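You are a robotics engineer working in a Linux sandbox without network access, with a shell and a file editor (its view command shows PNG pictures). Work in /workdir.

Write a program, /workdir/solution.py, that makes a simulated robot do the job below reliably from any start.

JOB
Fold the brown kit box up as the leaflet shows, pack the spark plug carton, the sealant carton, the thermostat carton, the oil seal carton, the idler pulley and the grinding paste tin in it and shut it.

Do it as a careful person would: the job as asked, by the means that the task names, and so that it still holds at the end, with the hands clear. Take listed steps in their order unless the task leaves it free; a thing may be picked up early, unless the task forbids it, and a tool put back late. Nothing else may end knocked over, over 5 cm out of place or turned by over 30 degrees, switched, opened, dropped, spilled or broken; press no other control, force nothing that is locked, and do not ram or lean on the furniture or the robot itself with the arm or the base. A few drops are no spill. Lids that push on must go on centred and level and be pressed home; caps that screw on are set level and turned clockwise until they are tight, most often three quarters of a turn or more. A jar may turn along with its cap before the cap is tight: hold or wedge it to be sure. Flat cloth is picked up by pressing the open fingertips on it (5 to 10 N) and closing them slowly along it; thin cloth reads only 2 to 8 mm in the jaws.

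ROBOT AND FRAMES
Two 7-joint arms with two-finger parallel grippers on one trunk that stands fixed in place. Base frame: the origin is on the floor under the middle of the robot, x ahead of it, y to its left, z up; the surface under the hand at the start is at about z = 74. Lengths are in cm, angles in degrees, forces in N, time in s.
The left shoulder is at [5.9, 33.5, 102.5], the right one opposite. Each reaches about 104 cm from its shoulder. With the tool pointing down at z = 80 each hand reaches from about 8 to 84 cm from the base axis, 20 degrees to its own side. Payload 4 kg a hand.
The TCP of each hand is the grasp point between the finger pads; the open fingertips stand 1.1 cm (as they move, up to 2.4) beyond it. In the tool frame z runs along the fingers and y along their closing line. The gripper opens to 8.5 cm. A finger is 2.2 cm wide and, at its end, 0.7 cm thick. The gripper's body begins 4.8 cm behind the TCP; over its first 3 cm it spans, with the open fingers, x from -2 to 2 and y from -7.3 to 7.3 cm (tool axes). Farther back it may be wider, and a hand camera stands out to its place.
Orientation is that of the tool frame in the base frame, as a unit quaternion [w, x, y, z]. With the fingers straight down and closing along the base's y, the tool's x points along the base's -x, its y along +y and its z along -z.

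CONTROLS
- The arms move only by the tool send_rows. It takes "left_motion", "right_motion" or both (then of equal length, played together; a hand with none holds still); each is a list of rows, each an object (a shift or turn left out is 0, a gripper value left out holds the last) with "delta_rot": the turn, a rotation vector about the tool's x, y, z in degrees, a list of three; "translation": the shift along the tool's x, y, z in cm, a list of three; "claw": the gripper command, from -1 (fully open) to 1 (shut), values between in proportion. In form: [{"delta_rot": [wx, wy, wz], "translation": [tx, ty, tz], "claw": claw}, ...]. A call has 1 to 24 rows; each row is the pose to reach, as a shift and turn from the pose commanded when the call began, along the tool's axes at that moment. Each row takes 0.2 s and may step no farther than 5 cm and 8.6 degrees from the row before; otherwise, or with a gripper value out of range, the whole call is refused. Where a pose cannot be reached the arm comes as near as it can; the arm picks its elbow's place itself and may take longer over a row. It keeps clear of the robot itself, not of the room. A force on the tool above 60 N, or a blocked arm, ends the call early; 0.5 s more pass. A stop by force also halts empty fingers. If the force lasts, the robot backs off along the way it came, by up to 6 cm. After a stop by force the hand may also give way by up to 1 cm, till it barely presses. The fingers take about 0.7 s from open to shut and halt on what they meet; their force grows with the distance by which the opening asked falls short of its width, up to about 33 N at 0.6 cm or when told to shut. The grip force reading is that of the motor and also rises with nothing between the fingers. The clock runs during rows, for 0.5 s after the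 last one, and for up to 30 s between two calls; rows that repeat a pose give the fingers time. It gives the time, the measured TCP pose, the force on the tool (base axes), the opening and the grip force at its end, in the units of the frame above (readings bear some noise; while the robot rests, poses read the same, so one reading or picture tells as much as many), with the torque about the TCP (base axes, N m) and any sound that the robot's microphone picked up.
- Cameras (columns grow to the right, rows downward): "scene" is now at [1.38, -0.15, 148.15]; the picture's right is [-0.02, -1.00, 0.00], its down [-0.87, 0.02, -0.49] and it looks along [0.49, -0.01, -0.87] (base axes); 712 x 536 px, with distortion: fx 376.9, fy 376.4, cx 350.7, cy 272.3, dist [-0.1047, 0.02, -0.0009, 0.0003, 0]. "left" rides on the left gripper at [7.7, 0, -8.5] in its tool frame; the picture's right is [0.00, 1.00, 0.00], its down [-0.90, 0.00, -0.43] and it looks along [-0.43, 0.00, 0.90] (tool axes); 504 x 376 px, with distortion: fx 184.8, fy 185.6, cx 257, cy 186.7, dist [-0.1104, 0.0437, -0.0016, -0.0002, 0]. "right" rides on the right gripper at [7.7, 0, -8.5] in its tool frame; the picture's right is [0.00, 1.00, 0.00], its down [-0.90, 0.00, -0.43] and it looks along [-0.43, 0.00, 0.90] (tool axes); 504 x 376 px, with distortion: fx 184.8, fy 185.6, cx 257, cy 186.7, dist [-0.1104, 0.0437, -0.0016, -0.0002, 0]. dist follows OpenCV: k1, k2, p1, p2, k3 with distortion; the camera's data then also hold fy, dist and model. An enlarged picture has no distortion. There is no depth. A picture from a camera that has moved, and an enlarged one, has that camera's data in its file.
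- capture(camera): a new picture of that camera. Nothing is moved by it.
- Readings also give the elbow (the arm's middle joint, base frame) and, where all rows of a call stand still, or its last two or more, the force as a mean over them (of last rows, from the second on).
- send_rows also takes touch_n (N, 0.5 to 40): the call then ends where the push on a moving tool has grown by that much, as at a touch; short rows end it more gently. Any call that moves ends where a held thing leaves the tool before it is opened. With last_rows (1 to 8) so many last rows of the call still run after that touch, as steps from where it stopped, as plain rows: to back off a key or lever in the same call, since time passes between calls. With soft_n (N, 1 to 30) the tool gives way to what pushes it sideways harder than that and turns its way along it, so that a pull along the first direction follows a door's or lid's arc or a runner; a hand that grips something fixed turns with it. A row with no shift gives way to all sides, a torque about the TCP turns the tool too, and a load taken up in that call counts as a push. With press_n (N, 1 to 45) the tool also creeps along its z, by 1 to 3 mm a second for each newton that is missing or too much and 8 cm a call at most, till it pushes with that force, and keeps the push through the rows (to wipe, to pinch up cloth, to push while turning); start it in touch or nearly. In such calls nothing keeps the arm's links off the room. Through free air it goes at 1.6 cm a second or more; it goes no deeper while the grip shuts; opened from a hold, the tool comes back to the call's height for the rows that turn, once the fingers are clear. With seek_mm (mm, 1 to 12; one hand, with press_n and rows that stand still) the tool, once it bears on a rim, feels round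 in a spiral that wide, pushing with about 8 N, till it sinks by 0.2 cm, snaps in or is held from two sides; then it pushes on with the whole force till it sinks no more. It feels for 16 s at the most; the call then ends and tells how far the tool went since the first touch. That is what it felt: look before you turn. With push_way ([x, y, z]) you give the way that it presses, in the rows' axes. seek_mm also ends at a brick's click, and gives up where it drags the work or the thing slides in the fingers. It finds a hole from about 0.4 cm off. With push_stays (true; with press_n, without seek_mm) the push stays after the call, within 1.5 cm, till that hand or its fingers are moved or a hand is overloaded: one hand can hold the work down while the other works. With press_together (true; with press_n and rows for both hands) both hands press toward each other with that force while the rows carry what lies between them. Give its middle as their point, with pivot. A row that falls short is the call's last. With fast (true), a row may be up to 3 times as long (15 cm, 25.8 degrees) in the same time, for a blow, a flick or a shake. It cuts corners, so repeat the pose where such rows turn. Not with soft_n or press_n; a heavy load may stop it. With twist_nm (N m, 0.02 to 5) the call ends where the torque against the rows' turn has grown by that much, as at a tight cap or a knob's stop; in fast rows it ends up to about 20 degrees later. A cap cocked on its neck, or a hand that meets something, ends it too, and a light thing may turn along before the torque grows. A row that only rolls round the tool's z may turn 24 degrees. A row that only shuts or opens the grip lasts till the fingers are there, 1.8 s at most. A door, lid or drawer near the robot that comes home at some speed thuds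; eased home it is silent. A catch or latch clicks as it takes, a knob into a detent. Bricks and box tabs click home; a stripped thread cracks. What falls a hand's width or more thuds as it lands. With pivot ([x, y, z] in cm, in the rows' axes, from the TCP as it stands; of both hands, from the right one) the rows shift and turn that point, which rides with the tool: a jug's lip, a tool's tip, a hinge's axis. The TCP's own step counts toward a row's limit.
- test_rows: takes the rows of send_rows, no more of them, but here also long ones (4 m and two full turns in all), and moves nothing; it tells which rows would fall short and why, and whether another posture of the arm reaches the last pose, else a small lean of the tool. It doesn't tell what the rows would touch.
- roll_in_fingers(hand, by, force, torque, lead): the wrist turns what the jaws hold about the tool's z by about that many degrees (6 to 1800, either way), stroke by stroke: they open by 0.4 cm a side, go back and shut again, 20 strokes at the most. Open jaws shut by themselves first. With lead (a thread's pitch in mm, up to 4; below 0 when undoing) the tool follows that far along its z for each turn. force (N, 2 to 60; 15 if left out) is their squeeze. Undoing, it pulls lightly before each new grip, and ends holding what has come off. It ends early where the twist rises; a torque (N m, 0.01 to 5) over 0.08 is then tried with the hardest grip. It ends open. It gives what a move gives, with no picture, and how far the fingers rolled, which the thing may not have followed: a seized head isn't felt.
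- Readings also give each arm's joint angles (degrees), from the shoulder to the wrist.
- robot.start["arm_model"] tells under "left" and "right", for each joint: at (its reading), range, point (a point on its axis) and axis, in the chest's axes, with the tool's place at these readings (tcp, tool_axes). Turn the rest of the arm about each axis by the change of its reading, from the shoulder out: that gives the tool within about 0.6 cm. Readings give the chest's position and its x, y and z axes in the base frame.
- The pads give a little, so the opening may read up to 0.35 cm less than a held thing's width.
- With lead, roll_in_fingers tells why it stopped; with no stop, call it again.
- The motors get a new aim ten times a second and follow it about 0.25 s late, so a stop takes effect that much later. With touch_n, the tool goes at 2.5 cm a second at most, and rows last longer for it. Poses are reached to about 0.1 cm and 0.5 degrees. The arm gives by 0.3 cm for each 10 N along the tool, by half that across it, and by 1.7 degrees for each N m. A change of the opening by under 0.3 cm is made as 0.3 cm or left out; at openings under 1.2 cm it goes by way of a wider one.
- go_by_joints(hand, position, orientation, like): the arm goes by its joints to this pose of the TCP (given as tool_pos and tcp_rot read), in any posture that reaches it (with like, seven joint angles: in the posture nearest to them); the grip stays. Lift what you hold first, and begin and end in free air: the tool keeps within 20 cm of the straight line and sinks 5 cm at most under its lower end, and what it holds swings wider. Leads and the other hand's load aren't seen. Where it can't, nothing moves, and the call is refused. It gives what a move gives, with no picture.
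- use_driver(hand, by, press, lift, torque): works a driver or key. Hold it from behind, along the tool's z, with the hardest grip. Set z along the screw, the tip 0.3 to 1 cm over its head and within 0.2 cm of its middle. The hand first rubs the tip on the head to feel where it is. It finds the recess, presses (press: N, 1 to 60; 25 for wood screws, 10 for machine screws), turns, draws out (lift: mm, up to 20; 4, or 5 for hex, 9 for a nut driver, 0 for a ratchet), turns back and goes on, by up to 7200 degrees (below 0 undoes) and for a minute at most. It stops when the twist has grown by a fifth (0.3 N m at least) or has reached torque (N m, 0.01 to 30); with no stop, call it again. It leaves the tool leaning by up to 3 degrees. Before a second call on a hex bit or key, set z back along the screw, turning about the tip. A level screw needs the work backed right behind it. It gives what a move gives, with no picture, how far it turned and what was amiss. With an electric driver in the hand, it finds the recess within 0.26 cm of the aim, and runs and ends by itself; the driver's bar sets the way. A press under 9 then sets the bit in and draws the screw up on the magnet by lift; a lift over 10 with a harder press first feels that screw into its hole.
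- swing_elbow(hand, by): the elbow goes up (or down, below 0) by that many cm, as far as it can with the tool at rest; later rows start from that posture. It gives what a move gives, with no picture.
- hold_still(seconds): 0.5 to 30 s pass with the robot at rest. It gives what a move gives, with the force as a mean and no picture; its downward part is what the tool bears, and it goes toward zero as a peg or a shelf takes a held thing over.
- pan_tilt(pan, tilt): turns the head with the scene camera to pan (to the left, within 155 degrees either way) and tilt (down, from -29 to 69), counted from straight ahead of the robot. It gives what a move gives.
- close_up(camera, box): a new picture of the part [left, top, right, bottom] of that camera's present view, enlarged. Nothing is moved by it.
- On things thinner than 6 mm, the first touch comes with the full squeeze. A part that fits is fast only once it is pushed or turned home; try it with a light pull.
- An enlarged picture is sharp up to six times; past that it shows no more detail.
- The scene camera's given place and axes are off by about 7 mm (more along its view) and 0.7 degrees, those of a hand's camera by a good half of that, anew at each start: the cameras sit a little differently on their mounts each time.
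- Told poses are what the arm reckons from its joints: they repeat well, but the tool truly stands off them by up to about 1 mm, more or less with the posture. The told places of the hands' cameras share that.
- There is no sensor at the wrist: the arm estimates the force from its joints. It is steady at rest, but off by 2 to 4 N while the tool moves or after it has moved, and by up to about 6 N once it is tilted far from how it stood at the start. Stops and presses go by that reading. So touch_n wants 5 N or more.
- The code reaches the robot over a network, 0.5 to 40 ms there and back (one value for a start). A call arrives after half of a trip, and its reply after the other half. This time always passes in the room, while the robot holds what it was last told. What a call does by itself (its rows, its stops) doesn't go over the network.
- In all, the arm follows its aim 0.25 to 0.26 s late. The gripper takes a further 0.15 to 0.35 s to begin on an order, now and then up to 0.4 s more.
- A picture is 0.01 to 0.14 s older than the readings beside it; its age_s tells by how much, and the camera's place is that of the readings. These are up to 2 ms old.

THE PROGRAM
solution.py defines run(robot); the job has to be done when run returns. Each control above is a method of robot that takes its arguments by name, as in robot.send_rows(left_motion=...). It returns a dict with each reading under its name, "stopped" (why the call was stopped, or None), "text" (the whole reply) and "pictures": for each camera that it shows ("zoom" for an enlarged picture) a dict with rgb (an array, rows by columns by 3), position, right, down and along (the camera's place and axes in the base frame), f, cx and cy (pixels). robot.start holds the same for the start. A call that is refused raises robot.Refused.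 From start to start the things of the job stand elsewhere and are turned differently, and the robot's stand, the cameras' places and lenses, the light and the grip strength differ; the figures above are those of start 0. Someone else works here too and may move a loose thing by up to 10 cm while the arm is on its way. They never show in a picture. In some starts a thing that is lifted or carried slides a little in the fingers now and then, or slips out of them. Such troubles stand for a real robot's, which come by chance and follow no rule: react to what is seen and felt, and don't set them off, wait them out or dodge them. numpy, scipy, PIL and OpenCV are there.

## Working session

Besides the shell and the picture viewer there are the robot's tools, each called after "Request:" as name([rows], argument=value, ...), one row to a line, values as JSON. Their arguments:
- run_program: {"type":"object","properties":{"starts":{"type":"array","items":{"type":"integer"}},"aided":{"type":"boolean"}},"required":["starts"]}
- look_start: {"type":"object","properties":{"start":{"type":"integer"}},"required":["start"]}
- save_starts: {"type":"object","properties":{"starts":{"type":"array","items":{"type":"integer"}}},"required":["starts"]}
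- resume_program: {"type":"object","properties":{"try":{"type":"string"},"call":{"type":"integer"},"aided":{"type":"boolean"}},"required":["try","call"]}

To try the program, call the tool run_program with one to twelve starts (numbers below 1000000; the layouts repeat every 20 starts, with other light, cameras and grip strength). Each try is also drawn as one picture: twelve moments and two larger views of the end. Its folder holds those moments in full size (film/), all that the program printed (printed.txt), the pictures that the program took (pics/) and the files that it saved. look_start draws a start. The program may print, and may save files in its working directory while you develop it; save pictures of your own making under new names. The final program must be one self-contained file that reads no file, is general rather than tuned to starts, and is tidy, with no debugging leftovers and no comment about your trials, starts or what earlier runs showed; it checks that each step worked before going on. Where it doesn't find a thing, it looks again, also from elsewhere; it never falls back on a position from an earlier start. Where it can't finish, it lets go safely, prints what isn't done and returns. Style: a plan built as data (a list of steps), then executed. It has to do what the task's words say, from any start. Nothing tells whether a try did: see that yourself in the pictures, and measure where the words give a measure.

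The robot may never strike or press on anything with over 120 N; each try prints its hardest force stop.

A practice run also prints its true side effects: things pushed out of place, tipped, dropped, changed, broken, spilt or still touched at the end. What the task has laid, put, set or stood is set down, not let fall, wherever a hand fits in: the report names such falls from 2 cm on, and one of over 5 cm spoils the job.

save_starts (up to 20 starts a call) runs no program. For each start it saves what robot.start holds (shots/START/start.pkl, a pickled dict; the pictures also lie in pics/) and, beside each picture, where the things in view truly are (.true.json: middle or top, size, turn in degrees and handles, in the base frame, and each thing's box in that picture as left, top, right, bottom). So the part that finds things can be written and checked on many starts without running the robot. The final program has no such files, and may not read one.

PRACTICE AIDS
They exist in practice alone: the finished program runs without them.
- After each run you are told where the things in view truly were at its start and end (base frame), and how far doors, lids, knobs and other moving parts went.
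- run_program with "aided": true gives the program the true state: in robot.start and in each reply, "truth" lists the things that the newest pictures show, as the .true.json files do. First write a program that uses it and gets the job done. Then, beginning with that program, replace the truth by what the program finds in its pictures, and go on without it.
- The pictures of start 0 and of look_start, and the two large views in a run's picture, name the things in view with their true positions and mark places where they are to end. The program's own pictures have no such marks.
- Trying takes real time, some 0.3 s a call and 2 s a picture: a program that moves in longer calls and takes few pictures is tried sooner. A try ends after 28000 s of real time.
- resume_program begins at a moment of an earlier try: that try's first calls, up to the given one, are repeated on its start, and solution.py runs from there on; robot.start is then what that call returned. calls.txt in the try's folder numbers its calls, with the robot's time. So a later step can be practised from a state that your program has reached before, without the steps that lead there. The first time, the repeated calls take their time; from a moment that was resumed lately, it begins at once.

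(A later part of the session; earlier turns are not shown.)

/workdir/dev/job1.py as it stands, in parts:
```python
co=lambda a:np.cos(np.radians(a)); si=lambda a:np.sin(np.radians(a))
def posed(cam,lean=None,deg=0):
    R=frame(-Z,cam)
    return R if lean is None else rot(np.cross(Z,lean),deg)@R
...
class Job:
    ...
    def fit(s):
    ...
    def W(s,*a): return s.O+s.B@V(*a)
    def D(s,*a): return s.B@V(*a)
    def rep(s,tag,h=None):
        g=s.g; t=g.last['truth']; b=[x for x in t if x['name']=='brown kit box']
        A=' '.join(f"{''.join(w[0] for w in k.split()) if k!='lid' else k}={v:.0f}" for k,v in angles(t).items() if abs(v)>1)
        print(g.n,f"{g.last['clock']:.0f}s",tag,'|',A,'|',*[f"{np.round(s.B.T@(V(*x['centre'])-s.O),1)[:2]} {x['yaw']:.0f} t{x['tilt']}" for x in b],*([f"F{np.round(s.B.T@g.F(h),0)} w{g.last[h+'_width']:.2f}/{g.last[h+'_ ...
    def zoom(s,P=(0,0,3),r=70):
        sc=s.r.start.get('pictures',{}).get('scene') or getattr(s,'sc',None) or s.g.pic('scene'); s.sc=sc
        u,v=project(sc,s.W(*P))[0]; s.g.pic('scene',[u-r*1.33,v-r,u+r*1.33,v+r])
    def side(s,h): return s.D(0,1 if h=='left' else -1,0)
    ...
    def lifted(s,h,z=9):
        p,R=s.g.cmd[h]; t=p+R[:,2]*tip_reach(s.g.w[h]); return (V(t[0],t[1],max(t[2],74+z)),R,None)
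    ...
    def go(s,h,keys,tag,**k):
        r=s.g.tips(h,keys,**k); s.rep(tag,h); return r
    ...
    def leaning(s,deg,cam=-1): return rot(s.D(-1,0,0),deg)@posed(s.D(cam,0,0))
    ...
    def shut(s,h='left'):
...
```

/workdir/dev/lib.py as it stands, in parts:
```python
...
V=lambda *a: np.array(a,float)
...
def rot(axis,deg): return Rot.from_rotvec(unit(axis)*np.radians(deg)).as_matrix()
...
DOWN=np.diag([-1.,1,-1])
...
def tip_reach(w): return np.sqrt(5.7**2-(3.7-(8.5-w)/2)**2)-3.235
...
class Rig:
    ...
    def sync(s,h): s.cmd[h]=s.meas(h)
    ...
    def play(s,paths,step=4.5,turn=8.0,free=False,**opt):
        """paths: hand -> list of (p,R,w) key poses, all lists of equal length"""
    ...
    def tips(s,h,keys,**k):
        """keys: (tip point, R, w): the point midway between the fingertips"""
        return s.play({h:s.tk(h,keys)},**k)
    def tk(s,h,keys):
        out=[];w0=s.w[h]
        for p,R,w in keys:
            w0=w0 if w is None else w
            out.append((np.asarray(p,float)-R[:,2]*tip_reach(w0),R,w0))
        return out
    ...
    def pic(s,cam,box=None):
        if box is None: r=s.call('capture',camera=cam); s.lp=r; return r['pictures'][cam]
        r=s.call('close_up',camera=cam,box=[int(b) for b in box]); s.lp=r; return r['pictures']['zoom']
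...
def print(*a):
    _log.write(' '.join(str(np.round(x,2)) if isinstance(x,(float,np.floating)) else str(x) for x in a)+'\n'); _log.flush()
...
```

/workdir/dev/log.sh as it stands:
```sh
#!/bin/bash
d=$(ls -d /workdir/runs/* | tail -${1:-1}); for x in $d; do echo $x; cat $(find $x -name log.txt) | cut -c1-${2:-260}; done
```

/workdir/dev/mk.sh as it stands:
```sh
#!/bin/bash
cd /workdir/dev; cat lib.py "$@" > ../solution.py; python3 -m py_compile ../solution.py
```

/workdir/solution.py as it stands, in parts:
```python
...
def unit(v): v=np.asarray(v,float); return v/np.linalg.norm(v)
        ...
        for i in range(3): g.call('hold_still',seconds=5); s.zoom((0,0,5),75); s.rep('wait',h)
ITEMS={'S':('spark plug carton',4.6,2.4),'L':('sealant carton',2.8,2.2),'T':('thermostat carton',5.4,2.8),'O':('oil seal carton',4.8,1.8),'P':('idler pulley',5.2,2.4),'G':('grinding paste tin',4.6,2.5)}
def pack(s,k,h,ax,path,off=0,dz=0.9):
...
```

View /workdir/runs/052_start8/film.png

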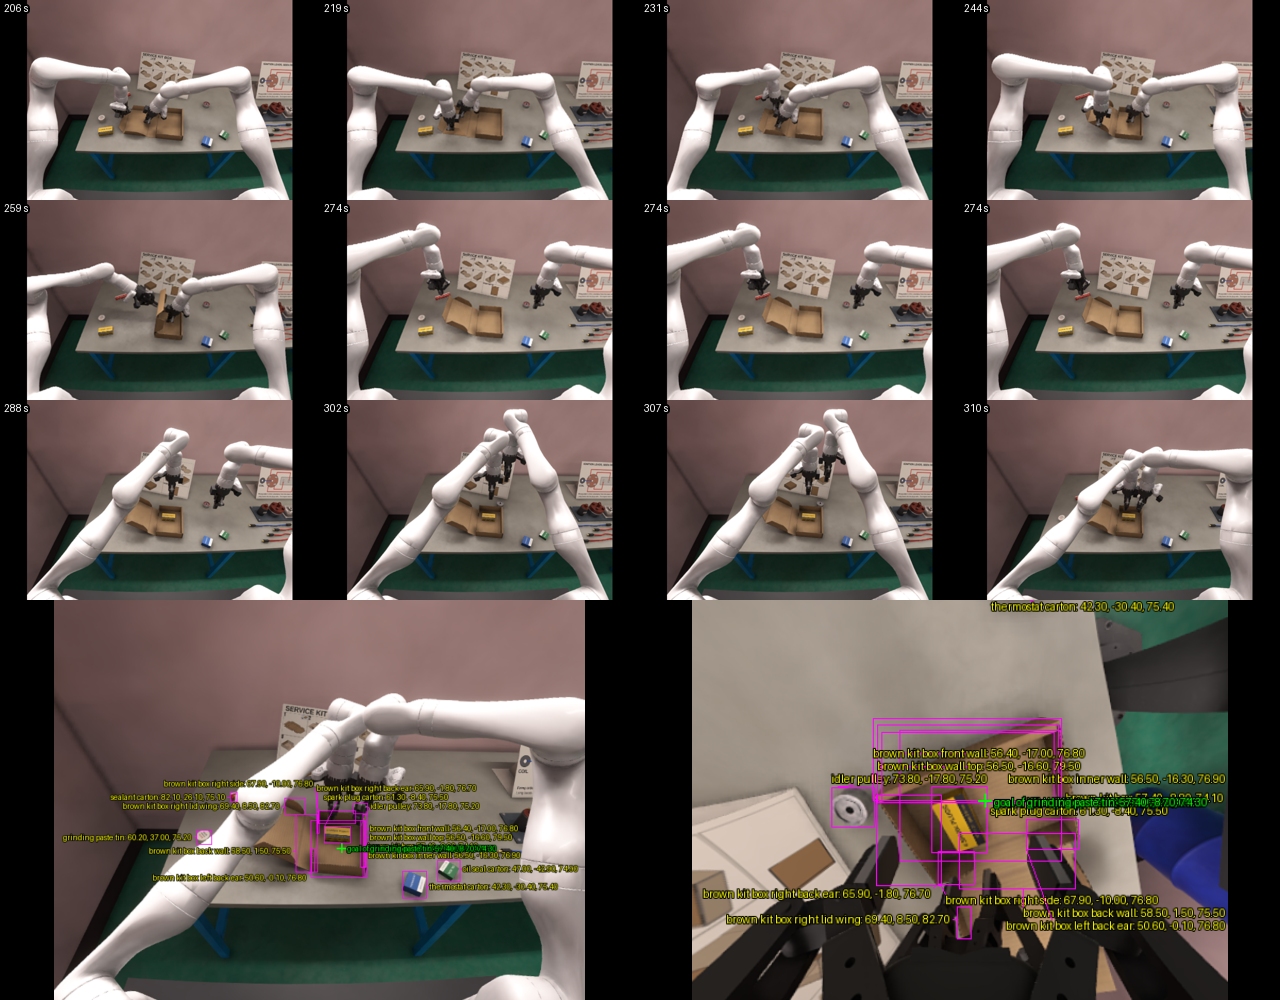

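```bash
cd /workdir/dev; cat > e15.py <<'E'
ITEMS={'S':('spark plug carton',4.6,2.4),'L':('sealant carton',2.8,2.2),'T':('thermostat carton',5.4,2.8),'O':('oil seal carton',4.8,1.8),'P':('idler pulley',5.2,2.4),'G':('grinding paste tin',4.6,2.5)}
def reach(h,p,R,w):
    sh=V(5.9,33.5 if h=='left' else -33.5,102.5); ax=np.cross(Z,(sh-p)*V(1,1,0))
    for a in range(0,40,2):
        Q=rot(ax,a)@R
        if np.linalg.norm(p-Q[:,2]*31-sh)<71.5: break
    if a: print('lean',a)
    return p,Q,w
def pack(s,k,h,ax,path,off=0,dz=1.0):
    g=s.g; name,w,ht=ITEMS[k]; t=[x for x in s.T if x['name']==name][0]; c=V(*t['centre'][:2],74)
    cam=s.side(h) if ax=='x' else s.D(-1,0,0)
    R1=posed(cam); a=np.degrees(np.arctan2(cam[1],cam[0]))
    per={'S':180,'L':180,'T':90,'O':90}.get(k); 
    if per: a=a+(t['yaw']-a+per/2)%per-per/2
    R0=posed(V(co(a),si(a),0)); c=c+R0[:,0]*off; H=17 if h=='left' else 9
    tcp=lambda p,R,ww:reach(h,p+Z*(dz+tip_reach(w)),R,ww); wo=min(8.5,w+2.6); g.sync(h)
    g.play({h:g.tk(h,[s.lifted(h,H)])+[tcp(c+Z*H,R0,wo),tcp(c+Z*3,R0,wo),tcp(c,R0,wo)]+[tcp(c,R0,0)]*5}); s.rep('grip '+k,h)
    P=lambda p,z:s.W(*p,z)+R1[:,0]*off
    g.play({h:[tcp(c+Z*3,R0,0),tcp(c+Z*H,R0,0),tcp(P(path[0],H),R1,0),tcp(P(path[0],4),R1,0),tcp(P(path[0],1.5),R1,0),tcp(P(path[0],0.55),R1,0)]}); s.rep('down '+k,h)
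    g.play({h:[tcp(P(p,0.55),R1,0) for p in path]+[tcp(P(path[-1],0.3),R1,0)]+[tcp(P(path[-1],0.3),R1,w+0.7)]*4},step=1.0); s.rep('set '+k,h)
    g.play({h:[tcp(P(path[-1],3),R1,w+0.7),tcp(P(path[-1],H),R1,w+0.7),tcp(s.W(0,0,H)+s.side(h)*24,R1,w+0.7)]}); s.fit()
    g.pic('scene'); print(*[(x['name'][:5],np.round(s.B.T@(V(*x['centre'])-s.O),1),x['tilt']) for x in g.lp['truth'] if x['name'] in [v[0] for v in ITEMS.values()] and np.linalg.norm(V(*x['centre'])-s.O)<15])
def run(robot):
    s=j=Job(robot); g=j.g
    g.tips('left',[(s.W(0,26,12),s.leaning(40),0),(s.W(0,28,24),s.leaning(0),0)])
    R=posed(s.side('right'))
    g.tips('right',[s.lifted('right',5)]*3); g.sync('right')
    for sx,z in((-1,2.0),(1,3.0),(-1,4.0),(1,4.8)):
        s.go('right',[(s.W(sx*6,0,z),R,0)]+[(s.W(sx*x,0,z),R,0) for x in(7,8,8.5,9,9.5,10,10)],z); g.tips('right',[(s.W(sx*6,0,z),R,0)]); s.fit()
    g.tips('right',[(s.W(0,0,9),R,0),(s.W(0,-24,12),R,0)]); s.fit()
    g.pic('scene'); s.T=g.lp['truth']
    s.T=s.T+[dict(name='sealant carton',centre=[82.1,26.1,75.1],yaw=116.0),dict(name='grinding paste tin',centre=[60.2,37,75],yaw=0),dict(name='spark plug carton',centre=[50.3,32,75],yaw=-80),dict(name='idler pulley',centre=[72.9,-37.5,75],yaw=0)]
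    pack(s,'S','left','x',[(4.0,-1),(5.3,-2.3)])
    pack(s,'P','right','x',[(-0.5,3.9),(0.5,4.75),(5.0,4.75)])
    pack(s,'L','left','y',[(-4.0,3.5),(-4,4.5),(-4,5.8)],off=-1.8)
    pack(s,'T','right','y',[(-5.5,-1),(-7,-1.5)])
    pack(s,'G','left','y',[(-0.6,-1.5),(-0.6,-2.1)])
    pack(s,'O','right','y',[(0,2)],dz=0.5) if 0 else None
    s.zoom((0,0,3),70)
    g.tips('left',[(s.W(0,28,24),s.leaning(0),0),(s.W(0,28,14),s.leaning(40),0),(s.W(0,24,8),s.leaning(50),0)])
    g.tips('right',[(s.W(0,-16,14),s.leaning(-55,1),0)])
    s.shut()
E
sed -i "s/if 'short' in r\['text'\] or 'reach' in r\['text'\]: print('  TEXT',r\['text'\]\[:300\].replace('\\\\n',' '))/if 'short' in r['text'] or 'reach' in r['text']: print('  TEXT',[l for l in r['text'].split('\\\\n') if 'short' in l or 'reach' in l]); raise RuntimeError('short')/" lib.py; grep -n TEXT lib.py; ./mk.sh job1.py e15.py; python3 fake.py 8 2>&1 | grep -i -e gap -e error -e lean
```

```text
53:            if 'short' in r['text'] or 'reach' in r['text']: print('  TEXT',[l for l in r['text'].split('\n') if 'short' in l or 'reach' in l]); raise RuntimeError('short')
lean 4
lean 2
lean 2
lean 2
lean 2
lean 8
lean 18
lean 14
lean 12
lean 12
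lean 14
lean 18
```

```bash
cd /workdir/dev; python3 - <<'E'
s=open('e15.py').read()
s=s.replace("    P=lambda p,z:s.W(*p,z)+R1[:,0]*off\n","    P=lambda p,z:s.W(*p,z)+R1[:,0]*off\n    R1=R1@rot(Y,np.degrees(np.arcsin(g.cmd[h][1][2,0])))\n")
open('e15.py','w').write(s)
E
python3 -c "
exec(open('/workdir/dev/lib.py').read().split('_log=')[0])
R=DOWN@rot(Y,10); print(np.degrees(np.arcsin(R[2,0])))"; ./mk.sh job1.py e15.py
```

```text
10.0
```

Request:
resume_program(try="051_start8", call=96, aided=true)

```text
start 8: the program crashed; ended at 369 s after 43 calls; force stops 0; side effects: kit box flap is still touched; picture: runs/053_start8/film.png
truly, at the start (base frame, cm): brown kit box middle [57.3, -7.8, 74.1], turned -12.0 degrees; spark plug carton middle [50.3, 32.0, 75.2], turned -80.0 degrees; brown kit box inside top [57.3, -7.6, 74.3], turned -12.0 degrees; sealant carton middle [82.1, 26.1, 75.1], turned 116.0 degrees; thermostat carton middle [42.3, -30.4, 75.4], turned -28.0 degrees; oil seal carton middle [47.0, -42.9, 74.9], turned 136.0 degrees; idler pulley middle [72.9, -37.5, 75.2], turned 147.0 degrees; grinding paste tin middle [60.2, 37.0, 75.2], turned -136.0 degrees; brown kit box inner wall middle [53.8, -24.1, 74.1], turned to -0.0 degrees (shut 90.0, open 0.0); brown kit box wall top middle [54.4, -21.3, 74.1], turned to -0.0 degrees (shut 90.0, open 0.0); brown kit box front wall middle [55.0, -18.4, 74.1], turned to -0.0 degrees (shut 90.0, open 0.0); brown kit box right front ear middle [68.1, -21.1, 74.1], turned to -0.0 degrees (shut 90.0, open 0.0); brown kit box left lid wing middle [49.8, 15.8, 74.1], turned to 0.0 degrees (shut 90.0, open 0.0); brown kit box left front ear middle [42.0, -15.5, 74.1], turned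 to -0.0 degrees (shut 90.0, open 0.0); brown kit box lid middle [61.7, 12.9, 74.1], turned to 0.0 degrees (shut 90.0, open 0.0); brown kit box lid flap middle [63.8, 22.5, 74.1], turned to 0.0 degrees (shut 90.0, open 0.0)
truly, at the end (base frame, cm): brown kit box middle [55.9, -9.1, 74.1], turned -7.0 degrees; spark plug carton middle [60.8, -12.1, 75.5], turned -97.0 degrees; brown kit box inside top [55.9, -8.9, 74.3], turned -7.0 degrees; sealant carton middle [52.6, -2.8, 75.4], turned 173.0 degrees; thermostat carton middle [48.8, -9.8, 75.7], turned -7.0 degrees; oil seal carton middle [47.0, -42.9, 74.9], turned 136.0 degrees; idler pulley middle [61.4, -5.1, 75.5], turned 148.0 degrees; grinding paste tin middle [55.1, -11.0, 75.5], turned -135.0 degrees; brown kit box lid flap middle [59.1, 16.3, 88.2], turned to 40.6 degrees (shut 90.0, open 0.0); brown kit box lid middle [58.2, 9.5, 81.6], turned to 0.2 degrees (shut 90.0, open 0.0); brown kit box right lid wing middle [68.1, 7.4, 83.5], turned to 95.1 degrees (shut 90.0, open 0.0); brown kit box left lid wing middle [48.0, 9.9, 83.5], turned to 89.1 degrees (shut 90.0, open 0.0); brown kit box wall top middle [54.9, -16.9, 79.5], turned to 85.8 degrees (shut 90.0, open 0.0); brown kit box front wall middle [54.9, -17.2, 76.8], turned to 89.5 degrees (shut 90.0, open 0.0); brown kit box inner wall middle [55.0, -16.5, 76.9], turned to 93.4 degrees (shut 90.0, open 0.0); brown kit box back wall middle [57.2, 1.2, 75.7], turned to 35.1 degrees (shut 90.0, open 0.0)
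truly, parts that move: brown kit box inner wall turns from 90 (shut) to 0 (open) degrees: -0 at the start, -0 to 93.4 on the way, 93.4 at the end; brown kit box wall top turns from 90 (shut) to 0 (open) degrees: -0 at the start, -0 to 85.8 on the way, 85.8 at the end; brown kit box front wall turns from 90 (shut) to 0 (open) degrees: -0 at the start, -0 to 89.5 on the way, 89.5 at the end; brown kit box right front ear turns from 90 (shut) to 0 (open) degrees: -0 at the start, -0 to -0 on the way, -0 at the end; brown kit box left lid wing turns from 90 (shut) to 0 (open) degrees: 0 at the start, 0 to 89.1 on the way, 89.1 at the end; brown kit box left front ear turns from 90 (shut) to 0 (open) degrees: -0 at the start, -0 to 89.6 on the way, 89.6 at the end; brown kit box lid turns from 90 (shut) to 0 (open) degrees: 0 at the start, -0.6 to 1 on the way, 0.2 at the end; brown kit box lid flap turns from 90 (shut) to 0 (open) degrees: 0 at the start, 0 to 40.7 on the way, 40.6 at the end
Traceback (most recent call last):
  File "solution.py", line 347, in run
    g.tips('right',[(s.W(0,-16,14),s.leaning(-55,1),0)])
    ~~~~~~^^^^^^^^^^^^^^^^^^^^^^^^^^^^^^^^^^^^^^^^^^^^^^
  File "solution.py", line 64, in tips
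    return s.play({h:s.tk(h,keys)},**k)
           ~~~~~~^^^^^^^^^^^^^^^^^^^^^^
  File "solution.py", line 53, in play
    if 'short' in r['text'] or 'reach' in r['text']: print('  TEXT',[l for l in r['text'].split('\n') if 'short' in l or 'reach' in l]); raise RuntimeError('short')
                                                                                                                                         ^^^^^^^^^^^^^^^^^^^^^^^^^^^
RuntimeError: short
```

```bash
cd /workdir; dev/log.sh 1 240 | grep -v ^lean;  python3 dev/show.py c3 w500
```

```text
/workdir/runs/053_start8
3 268s 2.0 | ls=90 lbe=88 iw=93 wt=86 fw=90 lf=40 bw=33 rbe=88 | [-0.8 -0.2] -8 t0 F[ 1.  1. -1.] w0.00/26 tip[-10.   0.   2.]
5 272s 3.0 | rs=91 rbe=88 wt=86 iw=93 fw=90 lf=40 bw=32 rlw=95 | [ 0.8 -0.2] -7 t0 F[-3. -1. -1.] w0.00/27 tip[10. -0.  3.]
7 275s 4.0 | ls=90 lbe=88 wt=86 iw=93 fw=90 lf=40 bw=31 llw=89 | [-0.8 -0.1] -8 t0 F[ 0. -1.  1.] w0.00/27 tip[-10.   -0.    4.1]
9 278s 4.8 | rs=91 rbe=88 wt=86 iw=93 fw=90 lf=40 bw=31 rlw=95 | [ 0.6 -0.1] -7 t0 F[-1. -1.  0.] w0.00/26 tip[10.  -0.   4.7]
13 288s grip S | wt=86 fw=90 lf=40 iw=93 llw=89 rs=91 ls=90 | [0. 0.] -7 t0 F[ 0. -1. -1.] w4.61/32 tip[-10.6  40.1   1.1]
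14 292s down S | rs=91 iw=93 wt=86 fw=90 rbe=88 bw=31 ls=90 lbe=88 | [0. 0.] -7 t0 F[ 1. -0. -2.] w4.61/32 tip[ 3.9 -1.   1.6]
15 295s set S | rs=91 iw=93 wt=86 fw=90 rbe=88 bw=31 ls=90 lbe=88 | [0. 0.] -7 t0 F[ 1.  0. -1.] w5.38/0 tip[ 5.2 -2.3  1.5]
('spark', array([ 5.2, -2.3,  1.5]), 0)
18 303s grip P | lf=40 llw=89 rlw=95 bw=31 lbe=88 rbe=88 fw=90 | [0. 0.] -7 t0 F[ 0. -3. -1.] w5.15/33 tip[ 20.3 -26.    0.9]
19 306s down P | bw=31 lf=40 lbe=88 rbe=88 ls=90 iw=93 wt=86 rs=91 | [0. 0.] -7 t0 F[ 0.  0. -1.] w5.15/32 tip[-0.6  4.   1.5]
20 310s set P | rbe=88 rs=91 bw=31 lf=40 lbe=88 iw=93 wt=86 fw=90 | [0. 0.] -7 t0 F[-0.  0.  0.] w5.92/0 tip[5.  4.8 1.5]
('spark', array([ 5.2, -2.4,  1.5]), 0) ('idler', array([5. , 4.6, 1.5]), 0)
23 318s grip L | wt=86 fw=90 iw=93 rlw=95 lf=40 rs=91 ls=90 | [0. 0.] -7 t0 F[1. 0. 1.] w2.94/33 tip[23.2 36.6  1.1]
24 324s down L | lbe=88 bw=31 ls=90 rbe=88 iw=93 wt=86 fw=90 rs=91 | [0. 0.] -7 t0 F[ 1.  1. -1.] w2.94/33 tip[-1.9  3.5  1.9]
25 326s set L | bw=31 lbe=88 rbe=88 ls=90 iw=93 wt=86 rs=91 | [0. 0.] -7 t0 F[ 0.  1. -0.] w3.52/0 tip[-2.   5.8  1.7]
('spark', array([ 5.2, -2.4,  1.5]), 0) ('seala', array([-4. ,  5.9,  1.4]), 0) ('idler', array([5. , 4.6, 1.5]), 0)
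29 336s grip T | lf=40 llw=89 rlw=95 fw=90 wt=86 iw=93 ls=90 | [0. 0.] -7 t0 F[-1. -0. -2.] w5.41/33 tip[-11.  -22.8   1. ]
30 339s down T | ls=90 lf=40 iw=93 wt=86 fw=90 lbe=88 bw=31 | [0. 0.] -7 t0 F[ 0. -1. -0.] w5.41/33 tip[-5.5 -1.   1.5]
31 342s set T | ls=90 lf=40 iw=93 lbe=88 fw=90 wt=86 bw=31 | [0. 0.] -7 t0 F[ 1. -1. -0.] w6.11/0 tip[-7.  -1.5  1.4]
('spark', array([ 5.2, -2.4,  1.5]), 0) ('seala', array([-4. ,  5.9,  1.4]), 0) ('therm', array([-7. , -1.6,  1.7]), 0) ('idler', array([5. , 4.6, 1.5]), 0)
34 350s grip G | wt=86 fw=90 iw=93 lf=40 rs=91 ls=90 llw=89 | [0. 0.] -7 t0 F[-0.  1. -0.] w4.45/32 tip[-1.3 46.4  0.9]
35 354s down G | iw=93 wt=86 fw=90 ls=90 rs=91 lbe=88 bw=31 rbe=88 | [0. 0.] -7 t0 F[ 1.  0. -1.] w4.45/32 tip[-0.6 -1.4  1.5]
36 357s set G | iw=93 wt=86 fw=90 ls=90 rs=91 lbe=88 bw=31 rbe=88 | [0. 0.] -7 t0 F[ 2.  1. -0.] w5.31/0 tip[-0.6 -2.   1.5]
('spark', array([ 5.2, -2.4,  1.5]), 0) ('seala', array([-4. ,  5.9,  1.4]), 0) ('therm', array([-7. , -1.6,  1.7]), 0) ('idler', array([5. , 4.6, 1.5]), 0) ('grind', array([-0.6, -2. ,  1.5]), 0)
  TEXT ['right hand out of reach, approached as far as the arm can: row 11 (row 11: joint 5, 7 at its end (1 is at the shoulder); short by 0.2 cm and 3.0 degrees)']
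/workdir/runs/053_start8 1
```

```bash
cd /workdir/dev; tail -6 ../runs/053_start8/calls.txt; cat > e16.py <<'E'
def run(robot):
    s=j=Job(robot); g=j.g
    g.tips('left',[(s.W(0,31,24),s.leaning(0),0),(s.W(0,33,14),s.leaning(40),0),(s.W(0,30,6),s.leaning(50),0),(s.W(0,25,6),s.leaning(50),0)])
    g.tips('right',[(s.W(0,-22,12),posed(s.side('right')),0),(s.W(0,-16,14),s.leaning(-55,1),0)])
    s.shut()
E
./mk.sh job1.py e16.py
```

```text
134 360.2 s capture
135 360.2 s capture
136 360.3 s close_up
137 362.9 s send_rows
138 365.9 s send_rows
139 368.6 s send_rows
```

Request:
resume_program(try="053_start8", call=136, aided=true)

```text
start 8: the program ran to its end; ended at 406 s after 23 calls; force stops 0; side effects: none; picture: runs/054_start8/film.png
truly, at the start (base frame, cm): brown kit box middle [57.3, -7.8, 74.1], turned -12.0 degrees; spark plug carton middle [50.3, 32.0, 75.2], turned -80.0 degrees; brown kit box inside top [57.3, -7.6, 74.3], turned -12.0 degrees; sealant carton middle [82.1, 26.1, 75.1], turned 116.0 degrees; thermostat carton middle [42.3, -30.4, 75.4], turned -28.0 degrees; oil seal carton middle [47.0, -42.9, 74.9], turned 136.0 degrees; idler pulley middle [72.9, -37.5, 75.2], turned 147.0 degrees; grinding paste tin middle [60.2, 37.0, 75.2], turned -136.0 degrees; brown kit box inner wall middle [53.8, -24.1, 74.1], turned to -0.0 degrees (shut 90.0, open 0.0); brown kit box wall top middle [54.4, -21.3, 74.1], turned to -0.0 degrees (shut 90.0, open 0.0); brown kit box front wall middle [55.0, -18.4, 74.1], turned to -0.0 degrees (shut 90.0, open 0.0); brown kit box right front ear middle [68.1, -21.1, 74.1], turned to -0.0 degrees (shut 90.0, open 0.0); brown kit box left lid wing middle [49.8, 15.8,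 74.1], turned to 0.0 degrees (shut 90.0, open 0.0); brown kit box left front ear middle [42.0, -15.5, 74.1], turned to -0.0 degrees (shut 90.0, open 0.0); brown kit box lid middle [61.7, 12.9, 74.1], turned to 0.0 degrees (shut 90.0, open 0.0); brown kit box lid flap middle [63.8, 22.5, 74.1], turned to 0.0 degrees (shut 90.0, open 0.0)
truly, at the end (base frame, cm): brown kit box middle [56.0, -9.1, 74.1], turned -7.0 degrees; oil seal carton middle [47.0, -42.9, 74.9], turned 136.0 degrees; brown kit box wall top middle [55.1, -16.9, 79.5], turned to 85.4 degrees (shut 90.0, open 0.0); brown kit box lid middle [56.1, -8.4, 79.2], turned to 94.3 degrees (shut 90.0, open 0.0); brown kit box front wall middle [55.0, -17.2, 76.8], turned to 89.5 degrees (shut 90.0, open 0.0); brown kit box inner wall middle [55.1, -16.6, 76.9], turned to 94.0 degrees (shut 90.0, open 0.0); brown kit box lid flap middle [55.2, -16.1, 76.7], turned to 85.1 degrees (shut 90.0, open 0.0); brown kit box left lid wing middle [45.9, -7.4, 77.1], turned to 89.1 degrees (shut 90.0, open 0.0); brown kit box back wall middle [57.0, -0.9, 76.8], turned to 87.7 degrees (shut 90.0, open 0.0); brown kit box left side middle [45.4, -7.8, 76.8], turned to 89.6 degrees (shut 90.0, open 0.0); brown kit box right side middle [66.6, -10.4, 76.8], turned to 90.6 degrees (shut 90.0, open 0.0); brown kit box left back ear middle [49.3, -0.4, 76.8], turned to 89.5 degrees (shut 90.0, open 0.0); leaflet middle [95.0, -7.0, 87.3], turned -107.0 degrees; short boot middle [53.8, -65.2, 74.9], turned -180.0 degrees
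truly, parts that move: brown kit box inner wall turns from 90 (shut) to 0 (open) degrees: -0 at the start, -0 to 94 on the way, 94 at the end; brown kit box wall top turns from 90 (shut) to 0 (open) degrees: -0 at the start, -0 to 85.8 on the way, 85.4 at the end; brown kit box front wall turns from 90 (shut) to 0 (open) degrees: -0 at the start, -0 to 89.5 on the way, 89.5 at the end; brown kit box right front ear turns from 90 (shut) to 0 (open) degrees: -0 at the start, -0 to -0 on the way, -0 at the end; brown kit box left lid wing turns from 90 (shut) to 0 (open) degrees: 0 at the start, 0 to 89.1 on the way, 89.1 at the end; brown kit box left front ear turns from 90 (shut) to 0 (open) degrees: -0 at the start, -0 to 89.6 on the way, 89.6 at the end; brown kit box lid turns from 90 (shut) to 0 (open) degrees: 0 at the start, -0.6 to 94.3 on the way, 94.3 at the end; brown kit box lid flap turns from 90 (shut) to 0 (open) degrees: 0 at the start, 0 to 100.2 on the way, 85.1 at the end
```

```bash
cd /workdir; dev/log.sh 1 240 | grep -v ^lean;  python3 dev/show.py c3 w500
```

```text
/workdir/runs/054_start8
4 372s hold | wt=86 fw=90 iw=93 lf=40 lfe=90 llw=89 rlw=95 | [0. 0.] -7 t0 F[-3.  1. 11.] w0.00/24 tip[-0.1 -7.3  5.9]
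5 376s up | wt=86 lid=45 fw=90 iw=93 lf=40 lfe=90 rlw=95 llw=89 | [0. 0.] -7 t0 F[-0.  1.  2.] w0.00/26 tip[-0.1  0.5 13.2]
6 377s clear | lid=45 lf=40 wt=86 fw=90 iw=93 rlw=95 llw=89 lfe=90 | [0. 0.] -7 t0 F[-1.  0.  0.] w0.00/24 tip[ -0.1 -14.    7. ]
7 378s low | lid=67 lf=40 wt=86 fw=90 iw=93 rlw=95 llw=89 lfe=90 | [0. 0.] -7 t0 F[-1.  0.  2.] w0.00/27 tip[-0.1 -1.9  9.8]
10 380s tuck | lf=94 wt=86 lid=60 fw=90 iw=93 llw=89 bw=90 rs=91 ls=90 rbe=90 lbe=90 | [0.1 0. ] -7 t0 F[  1. -11. -14.] w0.00/23 tip[ 0.2 -7.1  7.6]
12 382s in | wt=86 lf=100 lid=80 fw=90 iw=93 lfe=90 llw=89 bw=87 rs=91 ls=90 rbe=90 lbe=89 | [0.1 0. ] -7 t0 F[0. 2. 4.] w0.00/27 tip[ 0.2 -2.3  8. ]
12 382s in | wt=86 lf=100 lid=80 fw=90 iw=93 lfe=90 llw=89 bw=87 rs=91 ls=90 rbe=90 lbe=89 | [0.1 0. ] -7 t0 F[-3. -5. -1.] w0.00/23 tip[ 0.  -6.9  6.2]
13 383s away | lid=81 lf=94 wt=86 iw=93 fw=90 llw=89 bw=88 lfe=90 ls=90 rs=91 lbe=90 rbe=90 | [0.1 0. ] -7 t0 F[-1.  0. -0.] w0.00/24 tip[  0. -15.   9.]
15 388s home | lid=94 wt=85 lf=85 iw=94 fw=90 lfe=90 bw=88 llw=89 ls=90 rs=91 lbe=90 rbe=90 | [0.1 0. ] -7 t0 F[1. 0. 4.] w0.00/27 tip[-0.  -2.8  5.3]
16 389s off | wt=85 lid=94 fw=90 iw=94 lf=85 lfe=90 llw=89 bw=88 ls=90 rs=91 lbe=90 rbe=90 | [0.1 0. ] -7 t0 F[ 1.  0. -1.] w0.00/27 tip[-0.1 -2.7 13.3]
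19 395s wait | wt=85 lid=94 fw=90 iw=94 lf=85 lfe=90 llw=89 bw=88 ls=90 rs=91 lbe=90 rbe=90 | [0.1 0. ] -7 t0 F[ 1. -0. -1.] w0.00/27 tip[-0.  -2.7 13.2]
21 400s wait | wt=85 lid=94 fw=90 iw=94 lf=85 llw=89 bw=88 ls=90 rs=91 lbe=90 rbe=90 | [0.1 0. ] -7 t0 F[ 1. -0. -1.] w0.00/26 tip[-0.  -2.7 13.2]
23 406s wait | wt=85 lid=94 fw=90 iw=94 lf=85 llw=89 bw=88 ls=90 rs=91 lbe=90 rbe=90 | [0.1 0. ] -7 t0 F[ 1. -0. -1.] w0.00/26 tip[-0.  -2.7 13.2]
/workdir/runs/054_start8 8
```

View /workdir/pics/t.png

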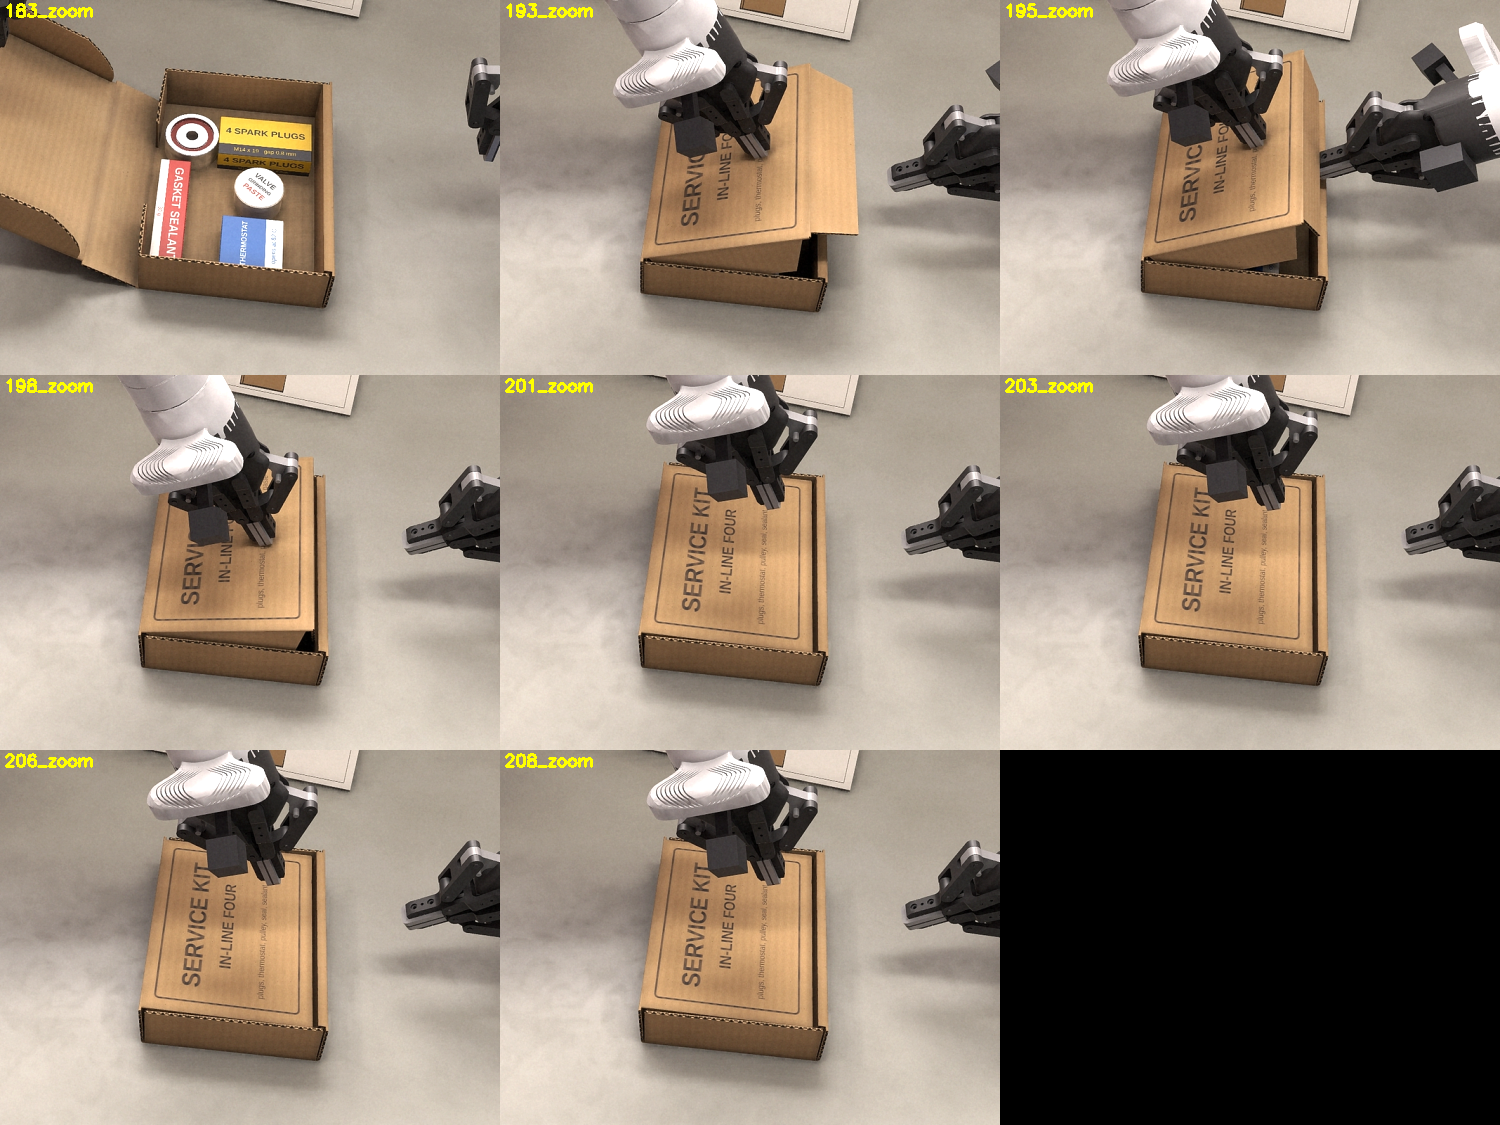

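```bash
cd /workdir/dev; sed -n '/def run/,$p' ../runs/046_start8/solution.py | head -40; cat ../runs/046_start8/log.txt | cut -c1-200; cat > e17.py <<'E'
def run(robot):
    s=j=Job(robot); g=j.g; g.w['right']=5; h='right'
    y=-8.3; R=posed(s.D(1,0,0)); x=4
    def st(*k): p,R,w=s.st(*k); return p+s.D(x,0,0),R,w
    s.go(h,[st(*k) for k in((-12,3.7,5,58),(-10,4.3,5,58),(y,4.5,5,58))]+[st(y,4.5,w,58) for w in(4.5,4,3.5,3.2,3.2)],'near')
    RL=posed(s.side('left'),s.side('left'),25)
    g.tips('left',[(s.W(0,3.5,1),RL,0),(s.W(-2,4,8),RL,0),(s.W(-6.5,4,8),RL,0)]); g.sync('left')
    s.go(h,[st(y,*k) for k in((4.3,2.8,45),(4.0,2.4,30),(3.6,2.1,15),(3.0,2.1,0),(2.0,2.1,0),(1.5,2.1,0))],'rolled')
    def at(z,w): return (s.W(x,-8.3+max(w,0.93)/2,z),R,w)
    RL=posed(s.side('left'),unit(s.D(-0.3,1,0)),35); top=lambda z:(s.W(-6.5,-7.3,z),RL,0)
    s.go('left',[top(8.5),top(7),top(6.2)],'touch')
    for z in(5.6,5.0,4.4): s.go('left',[top(z)]*2,z)
    s.zoom((0,-8,4))
    for i in range(3):
        s.go(h,[at(1.5,1.5)]*3+[at(1.5,0)]*5,'sq')
        s.go(h,[at(1.5,2)]*4,'open')
    s.go('left',[top(8),(s.W(-6,4,9),RL,0)],'off')
    s.go(h,[at(1.5,3)]*3+[at(8,3),(s.W(0,-22,14),R,3)],'off'); s.zoom((0,-8,4))
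E
./mk.sh job1.py e17.py; python3 fake.py 8 2>&1 | grep -i -e gap -e error
```

```text
def run(robot):
    s=j=Job(robot); g=j.g; g.w['right']=2; h='right'; R=posed(s.D(1,0,0)); x=-2; T=50
    def at(t,z,w,dy=0): return (s.W(x,-8.3+max(w,0.93)/2+dy,z),rot(s.D(0,-1,0),t)@R,w)
    g.cmd[h]=g.tk(h,[at(T,0,2)])[0][:2]
    s.go(h,[at(T,0,0)]*6,'sq')
    s.go(h,[at(T,0,1.5)]*5,'open')
    s.go(h,[at(T,0,0)]*6,'sq')
    s.go(h,[at(T,0,1.5)]*5,'open')
    s.zoom((0,-8,4),50)
    s.go(h,[at(T,3,3),at(20,8,3),(s.W(0,-22,14),R,3)],'off'); s.zoom((0,-8,4))
1 121s sq | lfe=90 iw=110 fw=90 wt=70 ls=88 rfe=90 rs=89 | [0. 0.] -12 t0 F[-3. -7. 39.] w0.99/32 tip[-2.  -7.8  1.7]
  SOUND ['heard: click, click']
2 122s open | lfe=90 iw=95 fw=90 wt=84 ls=89 rfe=90 rs=89 | [-0.   0.1] -12 t0 F[-3. -7. 35.] w1.47/0 tip[-2.  -7.5  1.6]
3 124s sq | lfe=90 iw=94 fw=90 wt=86 ls=89 rs=89 rfe=90 | [-0.1  0.2] -12 t0 F[-0. -6. 38.] w0.99/32 tip[-2.  -7.7  1.6]
4 126s open | lfe=91 iw=92 fw=91 wt=87 ls=89 rs=89 rfe=91 | [-0.1  0.2] -12 t0 F[-1. -8. 34.] w1.47/0 tip[-2.  -7.5  1.6]
7 128s off | rs=89 ls=89 iw=93 wt=86 fw=90 rbe=-39 lbe=-41 | [-0.2  0.4] -12 t0 F[-0. -0.  1.] w2.94/0 tip[ -0.2 -22.1  14. ]
  GAP 1.1 row 4 of 5
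  GAP 1.2 row 0 of 2
  GAP 1.1 row 0 of 2
  GAP 1.2 row 0 of 2
  GAP 1.5 row 0 of 8
  GAP 1.3 row 0 of 4
  GAP 1.5 row 0 of 8
  GAP 1.3 row 0 of 4
  GAP 1.5 row 0 of 8
  GAP 1.3 row 0 of 4
  GAP 1.5 row 0 of 4
```

```bash
cd /workdir/dev; cat ../runs/041_start8/log.txt | cut -c1-190; sed -n '/def run/,$p' ../runs/041_start8/solution.py
```

```text
2 28s up | ls=45 | [ 0.7 -0. ] -12 t0 F[-9.  0.  1.] w0.00/26 tip[-14.2  -0.    3.8]
3 31s arc | ls=68 | [ 0.7 -0. ] -12 t0 F[-7. -1.  3.] w0.00/27 tip[-13.2  -0.1   3.3]
  GAP 1.6 row 7 of 26
5 37s over | ls=161 lbe=-77 lfe=-77 | [ 0.7 -0. ] -12 t0 F[-7. -4. 23.] w0.00/26 tip[-7.1  0.   1.3]
6 38s rest | ls=91 lfe=-41 lbe=-41 | [ 0.7 -0. ] -12 t0 F[-2. -1. -1.] w0.00/26 tip[-12.9  -0.1   6.9]
8 46s up | rs=50 ls=91 lbe=-41 lfe=-41 | [-0.4 -0.2] -12 t0 F[ 7. -5.  2.] w0.00/27 tip[14.2 -0.4  4.1]
9 50s arc | rs=76 ls=91 lbe=-41 lfe=-41 | [-0.4 -0.2] -13 t0 F[4. 1. 0.] w0.00/26 tip[13.  -0.   3.4]
  GAP 1.6 row 7 of 26
11 56s over | rs=160 ls=91 rbe=-76 rfe=-76 lbe=-41 lfe=-41 | [-0.4 -0.2] -13 t0 F[ 2. -3. 18.] w0.00/27 tip[ 7.2 -0.1  1.5]
12 58s rest | ls=91 rs=90 lbe=-41 rbe=-39 rfe=-39 lfe=-41 | [-0.4 -0.2] -13 t0 F[ 0. -1. -1.] w0.00/26 tip[12.9 -0.1  6.8]
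15 67s ear over | rfe=157 rs=91 ls=91 lbe=-41 rbe=-39 | [0.1 0. ] -13 t0 F[ 1. -2. -3.] w1.92/2 tip[ 9.9 -4.8  2. ]
16 69s ear rest | rfe=87 ls=91 rs=89 lbe=-41 rbe=-39 | [ 0.1 -0.1] -13 t0 F[-1.  0. -1.] w4.22/0 tip[  9.6 -13.    8. ]
19 79s ear over | lfe=158 ls=88 rs=89 lbe=-41 rbe=-39 | [ 0.1 -0.1] -13 t0 F[-0. -2. -1.] w1.92/0 tip[-9.8 -4.8  2. ]
20 81s ear rest | lfe=87 rs=89 ls=86 rbe=-39 lbe=-41 | [ 0.1 -0.1] -13 t0 F[-1. -2. -0.] w4.19/0 tip[ -9.5 -13.    8.1]
22 89s up | iw=36 wt=21 rs=89 ls=86 rfe=87 lfe=87 | [0.1 0.2] -13 t0 F[ -1. -12.   8.] w0.00/27 tip[  0.2 -17.1   4.5]
23 91s arc | iw=53 wt=21 fw=2 rs=89 ls=86 rfe=87 lfe=87 | [0.1 0.2] -13 t0 F[-1. -6.  1.] w0.00/27 tip[  0.2 -16.4   3.4]
24 94s stand | iw=63 wt=8 fw=1 rfe=87 lfe=87 rs=89 ls=86 | [0.1 0.2] -13 t0 F[ 1. -1.  2.] w6.05/0 tip[  0.  -15.2   3.3]
25 98s up | iw=25 wt=5 fw=77 rfe=89 lfe=88 rs=88 ls=86 | [0.1 0.2] -13 t1 F[ 0. -4. -5.] w0.32/28 tip[ 0.1 -8.2  9.1]
26 102s back | iw=50 wt=8 fw=38 rs=88 ls=86 rfe=87 lfe=87 | [0.1 0.2] -13 t0 F[-1.  0.  1.] w4.99/0 tip[  0.1 -15.7   5.7]
27 104s near | iw=62 wt=8 fw=86 rfe=89 lfe=89 rs=88 ls=86 | [0. 0.] -13 t0 F[-1. -3. -1.] w5.79/2 tip[ 0.1 -6.6  6.6]
28 106s (2.5, -4.85, 3.5) | wt=15 iw=115 fw=87 rfe=89 lfe=89 rs=88 ls=86 | [0. 0.] -13 t0 F[-2. -4.  4.] w3.58/4 tip[ 0.1 -6.7  3.2]
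29 106s (1.8, -6.55, 1.9) | wt=28 iw=128 fw=90 rfe=90 lfe=90 ls=87 rs=88 | [0. 0.] -13 t0 F[-2. -1. 11.] w2.05/9 tip[ 0.1 -7.3  2.7]
30 108s (1.4, -7.9, 1.4) | wt=48 iw=125 fw=90 rfe=90 lfe=90 ls=87 rs=88 | [ 0.  -0.1] -13 t0 F[-2.  2. 12.] w1.25/17 tip[ 0.1 -7.7  2.2]
33 110s off | ls=88 rs=89 rbe=-39 lbe=-41 fw=50 iw=69 lfe=87 | [ 0.1 -0.1] -13 t0 F[-1.  2. -1.] w3.01/0 tip[  0.1 -22.   14.2]
def run(robot):
    j=Job(robot); g=j.g; h='right'
    for sx in(-1,1):
        j.fold(h,sx*10.65,0,(sx,0),5.35,182,(-6*sx,1),'',wait=3.6); j.fit()
    j.ear('right',1,-1,(0,4),wait=2); j.ear('right',-1,-1,(0,4),wait=2); j.fit()
    if angles(g.last['truth'])['left front ear']<70: return
    j.front(); j.fit(); j.roll()
```

Request:
resume_program(try="044_start8", call=28, aided=true)

```text
start 8: the program ran to its end; ended at 127 s after 18 calls; force stops 0; side effects: none; picture: runs/055_start8/film.png
truly, at the start (base frame, cm): brown kit box middle [57.3, -7.8, 74.1], turned -12.0 degrees; spark plug carton middle [50.3, 32.0, 75.2], turned -80.0 degrees; brown kit box inside top [57.3, -7.6, 74.3], turned -12.0 degrees; sealant carton middle [82.1, 26.1, 75.1], turned 116.0 degrees; thermostat carton middle [42.3, -30.4, 75.4], turned -28.0 degrees; oil seal carton middle [47.0, -42.9, 74.9], turned 136.0 degrees; idler pulley middle [72.9, -37.5, 75.2], turned 147.0 degrees; grinding paste tin middle [60.2, 37.0, 75.2], turned -136.0 degrees; brown kit box inner wall middle [53.8, -24.1, 74.1], turned to -0.0 degrees (shut 90.0, open 0.0); brown kit box wall top middle [54.4, -21.3, 74.1], turned to -0.0 degrees (shut 90.0, open 0.0); brown kit box front wall middle [55.0, -18.4, 74.1], turned to -0.0 degrees (shut 90.0, open 0.0); brown kit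 box right front ear middle [68.1, -21.1, 74.1], turned to -0.0 degrees (shut 90.0, open 0.0); brown kit box left lid wing middle [49.8, 15.8, 74.1], turned to 0.0 degrees (shut 90.0, open 0.0); brown kit box left front ear middle [42.0, -15.5, 74.1], turned to -0.0 degrees (shut 90.0, open 0.0); brown kit box lid middle [61.7, 12.9, 74.1], turned to 0.0 degrees (shut 90.0, open 0.0); brown kit box lid flap middle [63.8, 22.5, 74.1], turned to 0.0 degrees (shut 90.0, open 0.0)
truly, at the end (base frame, cm): brown kit box middle [59.4, 1.4, 74.1], turned -8.0 degrees; spark plug carton middle [49.8, 34.3, 75.2], turned -76.0 degrees; brown kit box inside top [59.4, 1.5, 74.3], turned -8.0 degrees; sealant carton middle [82.1, 26.1, 75.1], turned 116.0 degrees; thermostat carton middle [42.3, -30.4, 75.4], turned -28.0 degrees; oil seal carton middle [47.0, -42.9, 74.9], turned 136.0 degrees; idler pulley middle [72.9, -37.5, 75.2], turned 147.0 degrees; grinding paste tin middle [60.2, 37.0, 75.2], turned -136.0 degrees; brown kit box left front ear middle [50.5, -5.4, 77.0], turned to 87.1 degrees (shut 90.0, open 0.0); brown kit box left side middle [48.7, 2.8, 76.8], turned to 86.7 degrees (shut 90.0, open 0.0); brown kit box inner wall middle [57.6, -11.7, 78.8], turned to 78.1 degrees (shut 90.0, open 0.0); brown kit box front wall middle [57.9, -9.2, 75.1], turned to 20.6 degrees (shut 90.0, open 0.0); brown kit box wall top middle [57.6, -12.0, 76.2], turned to 4.1 degrees (shut 90.0, open 0.0); brown kit box right front ear middle [66.0, -7.6, 76.9], turned to 86.7 degrees (shut 90.0, open 0.0); brown kit box left back ear middle [48.2, 13.1, 76.7], turned to -40.8 degrees (shut 90.0, open 0.0); brown kit box right side middle [70.0, -0.1, 76.8], turned to 88.3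 degrees (shut 90.0, open 0.0)
truly, parts that move: brown kit box inner wall turns from 90 (shut) to 0 (open) degrees: -0 at the start, -0 to 135.7 on the way, 78.1 at the end; brown kit box wall top turns from 90 (shut) to 0 (open) degrees: -0 at the start, -0 to 15.4 on the way, 4.1 at the end; brown kit box front wall turns from 90 (shut) to 0 (open) degrees: -0 at the start, -0.1 to 87 on the way, 20.6 at the end; brown kit box right front ear turns from 90 (shut) to 0 (open) degrees: -0 at the start, -75.6 to 157.2 on the way, 86.7 at the end; brown kit box left lid wing turns from 90 (shut) to 0 (open) degrees: 0 at the start, 0 to 0 on the way, 0 at the end; brown kit box left front ear turns from 90 (shut) to 0 (open) degrees: -0 at the start, -77.4 to 158.2 on the way, 87.1 at the end; brown kit box lid turns from 90 (shut) to 0 (open) degrees: 0 at the start, -0.1 to 0 on the way, -0.1 at the end; brown kit box lid flap turns from 90 (shut) to 0 (open) degrees: 0 at the start, 0 to 0 on the way, 0 at the end
```

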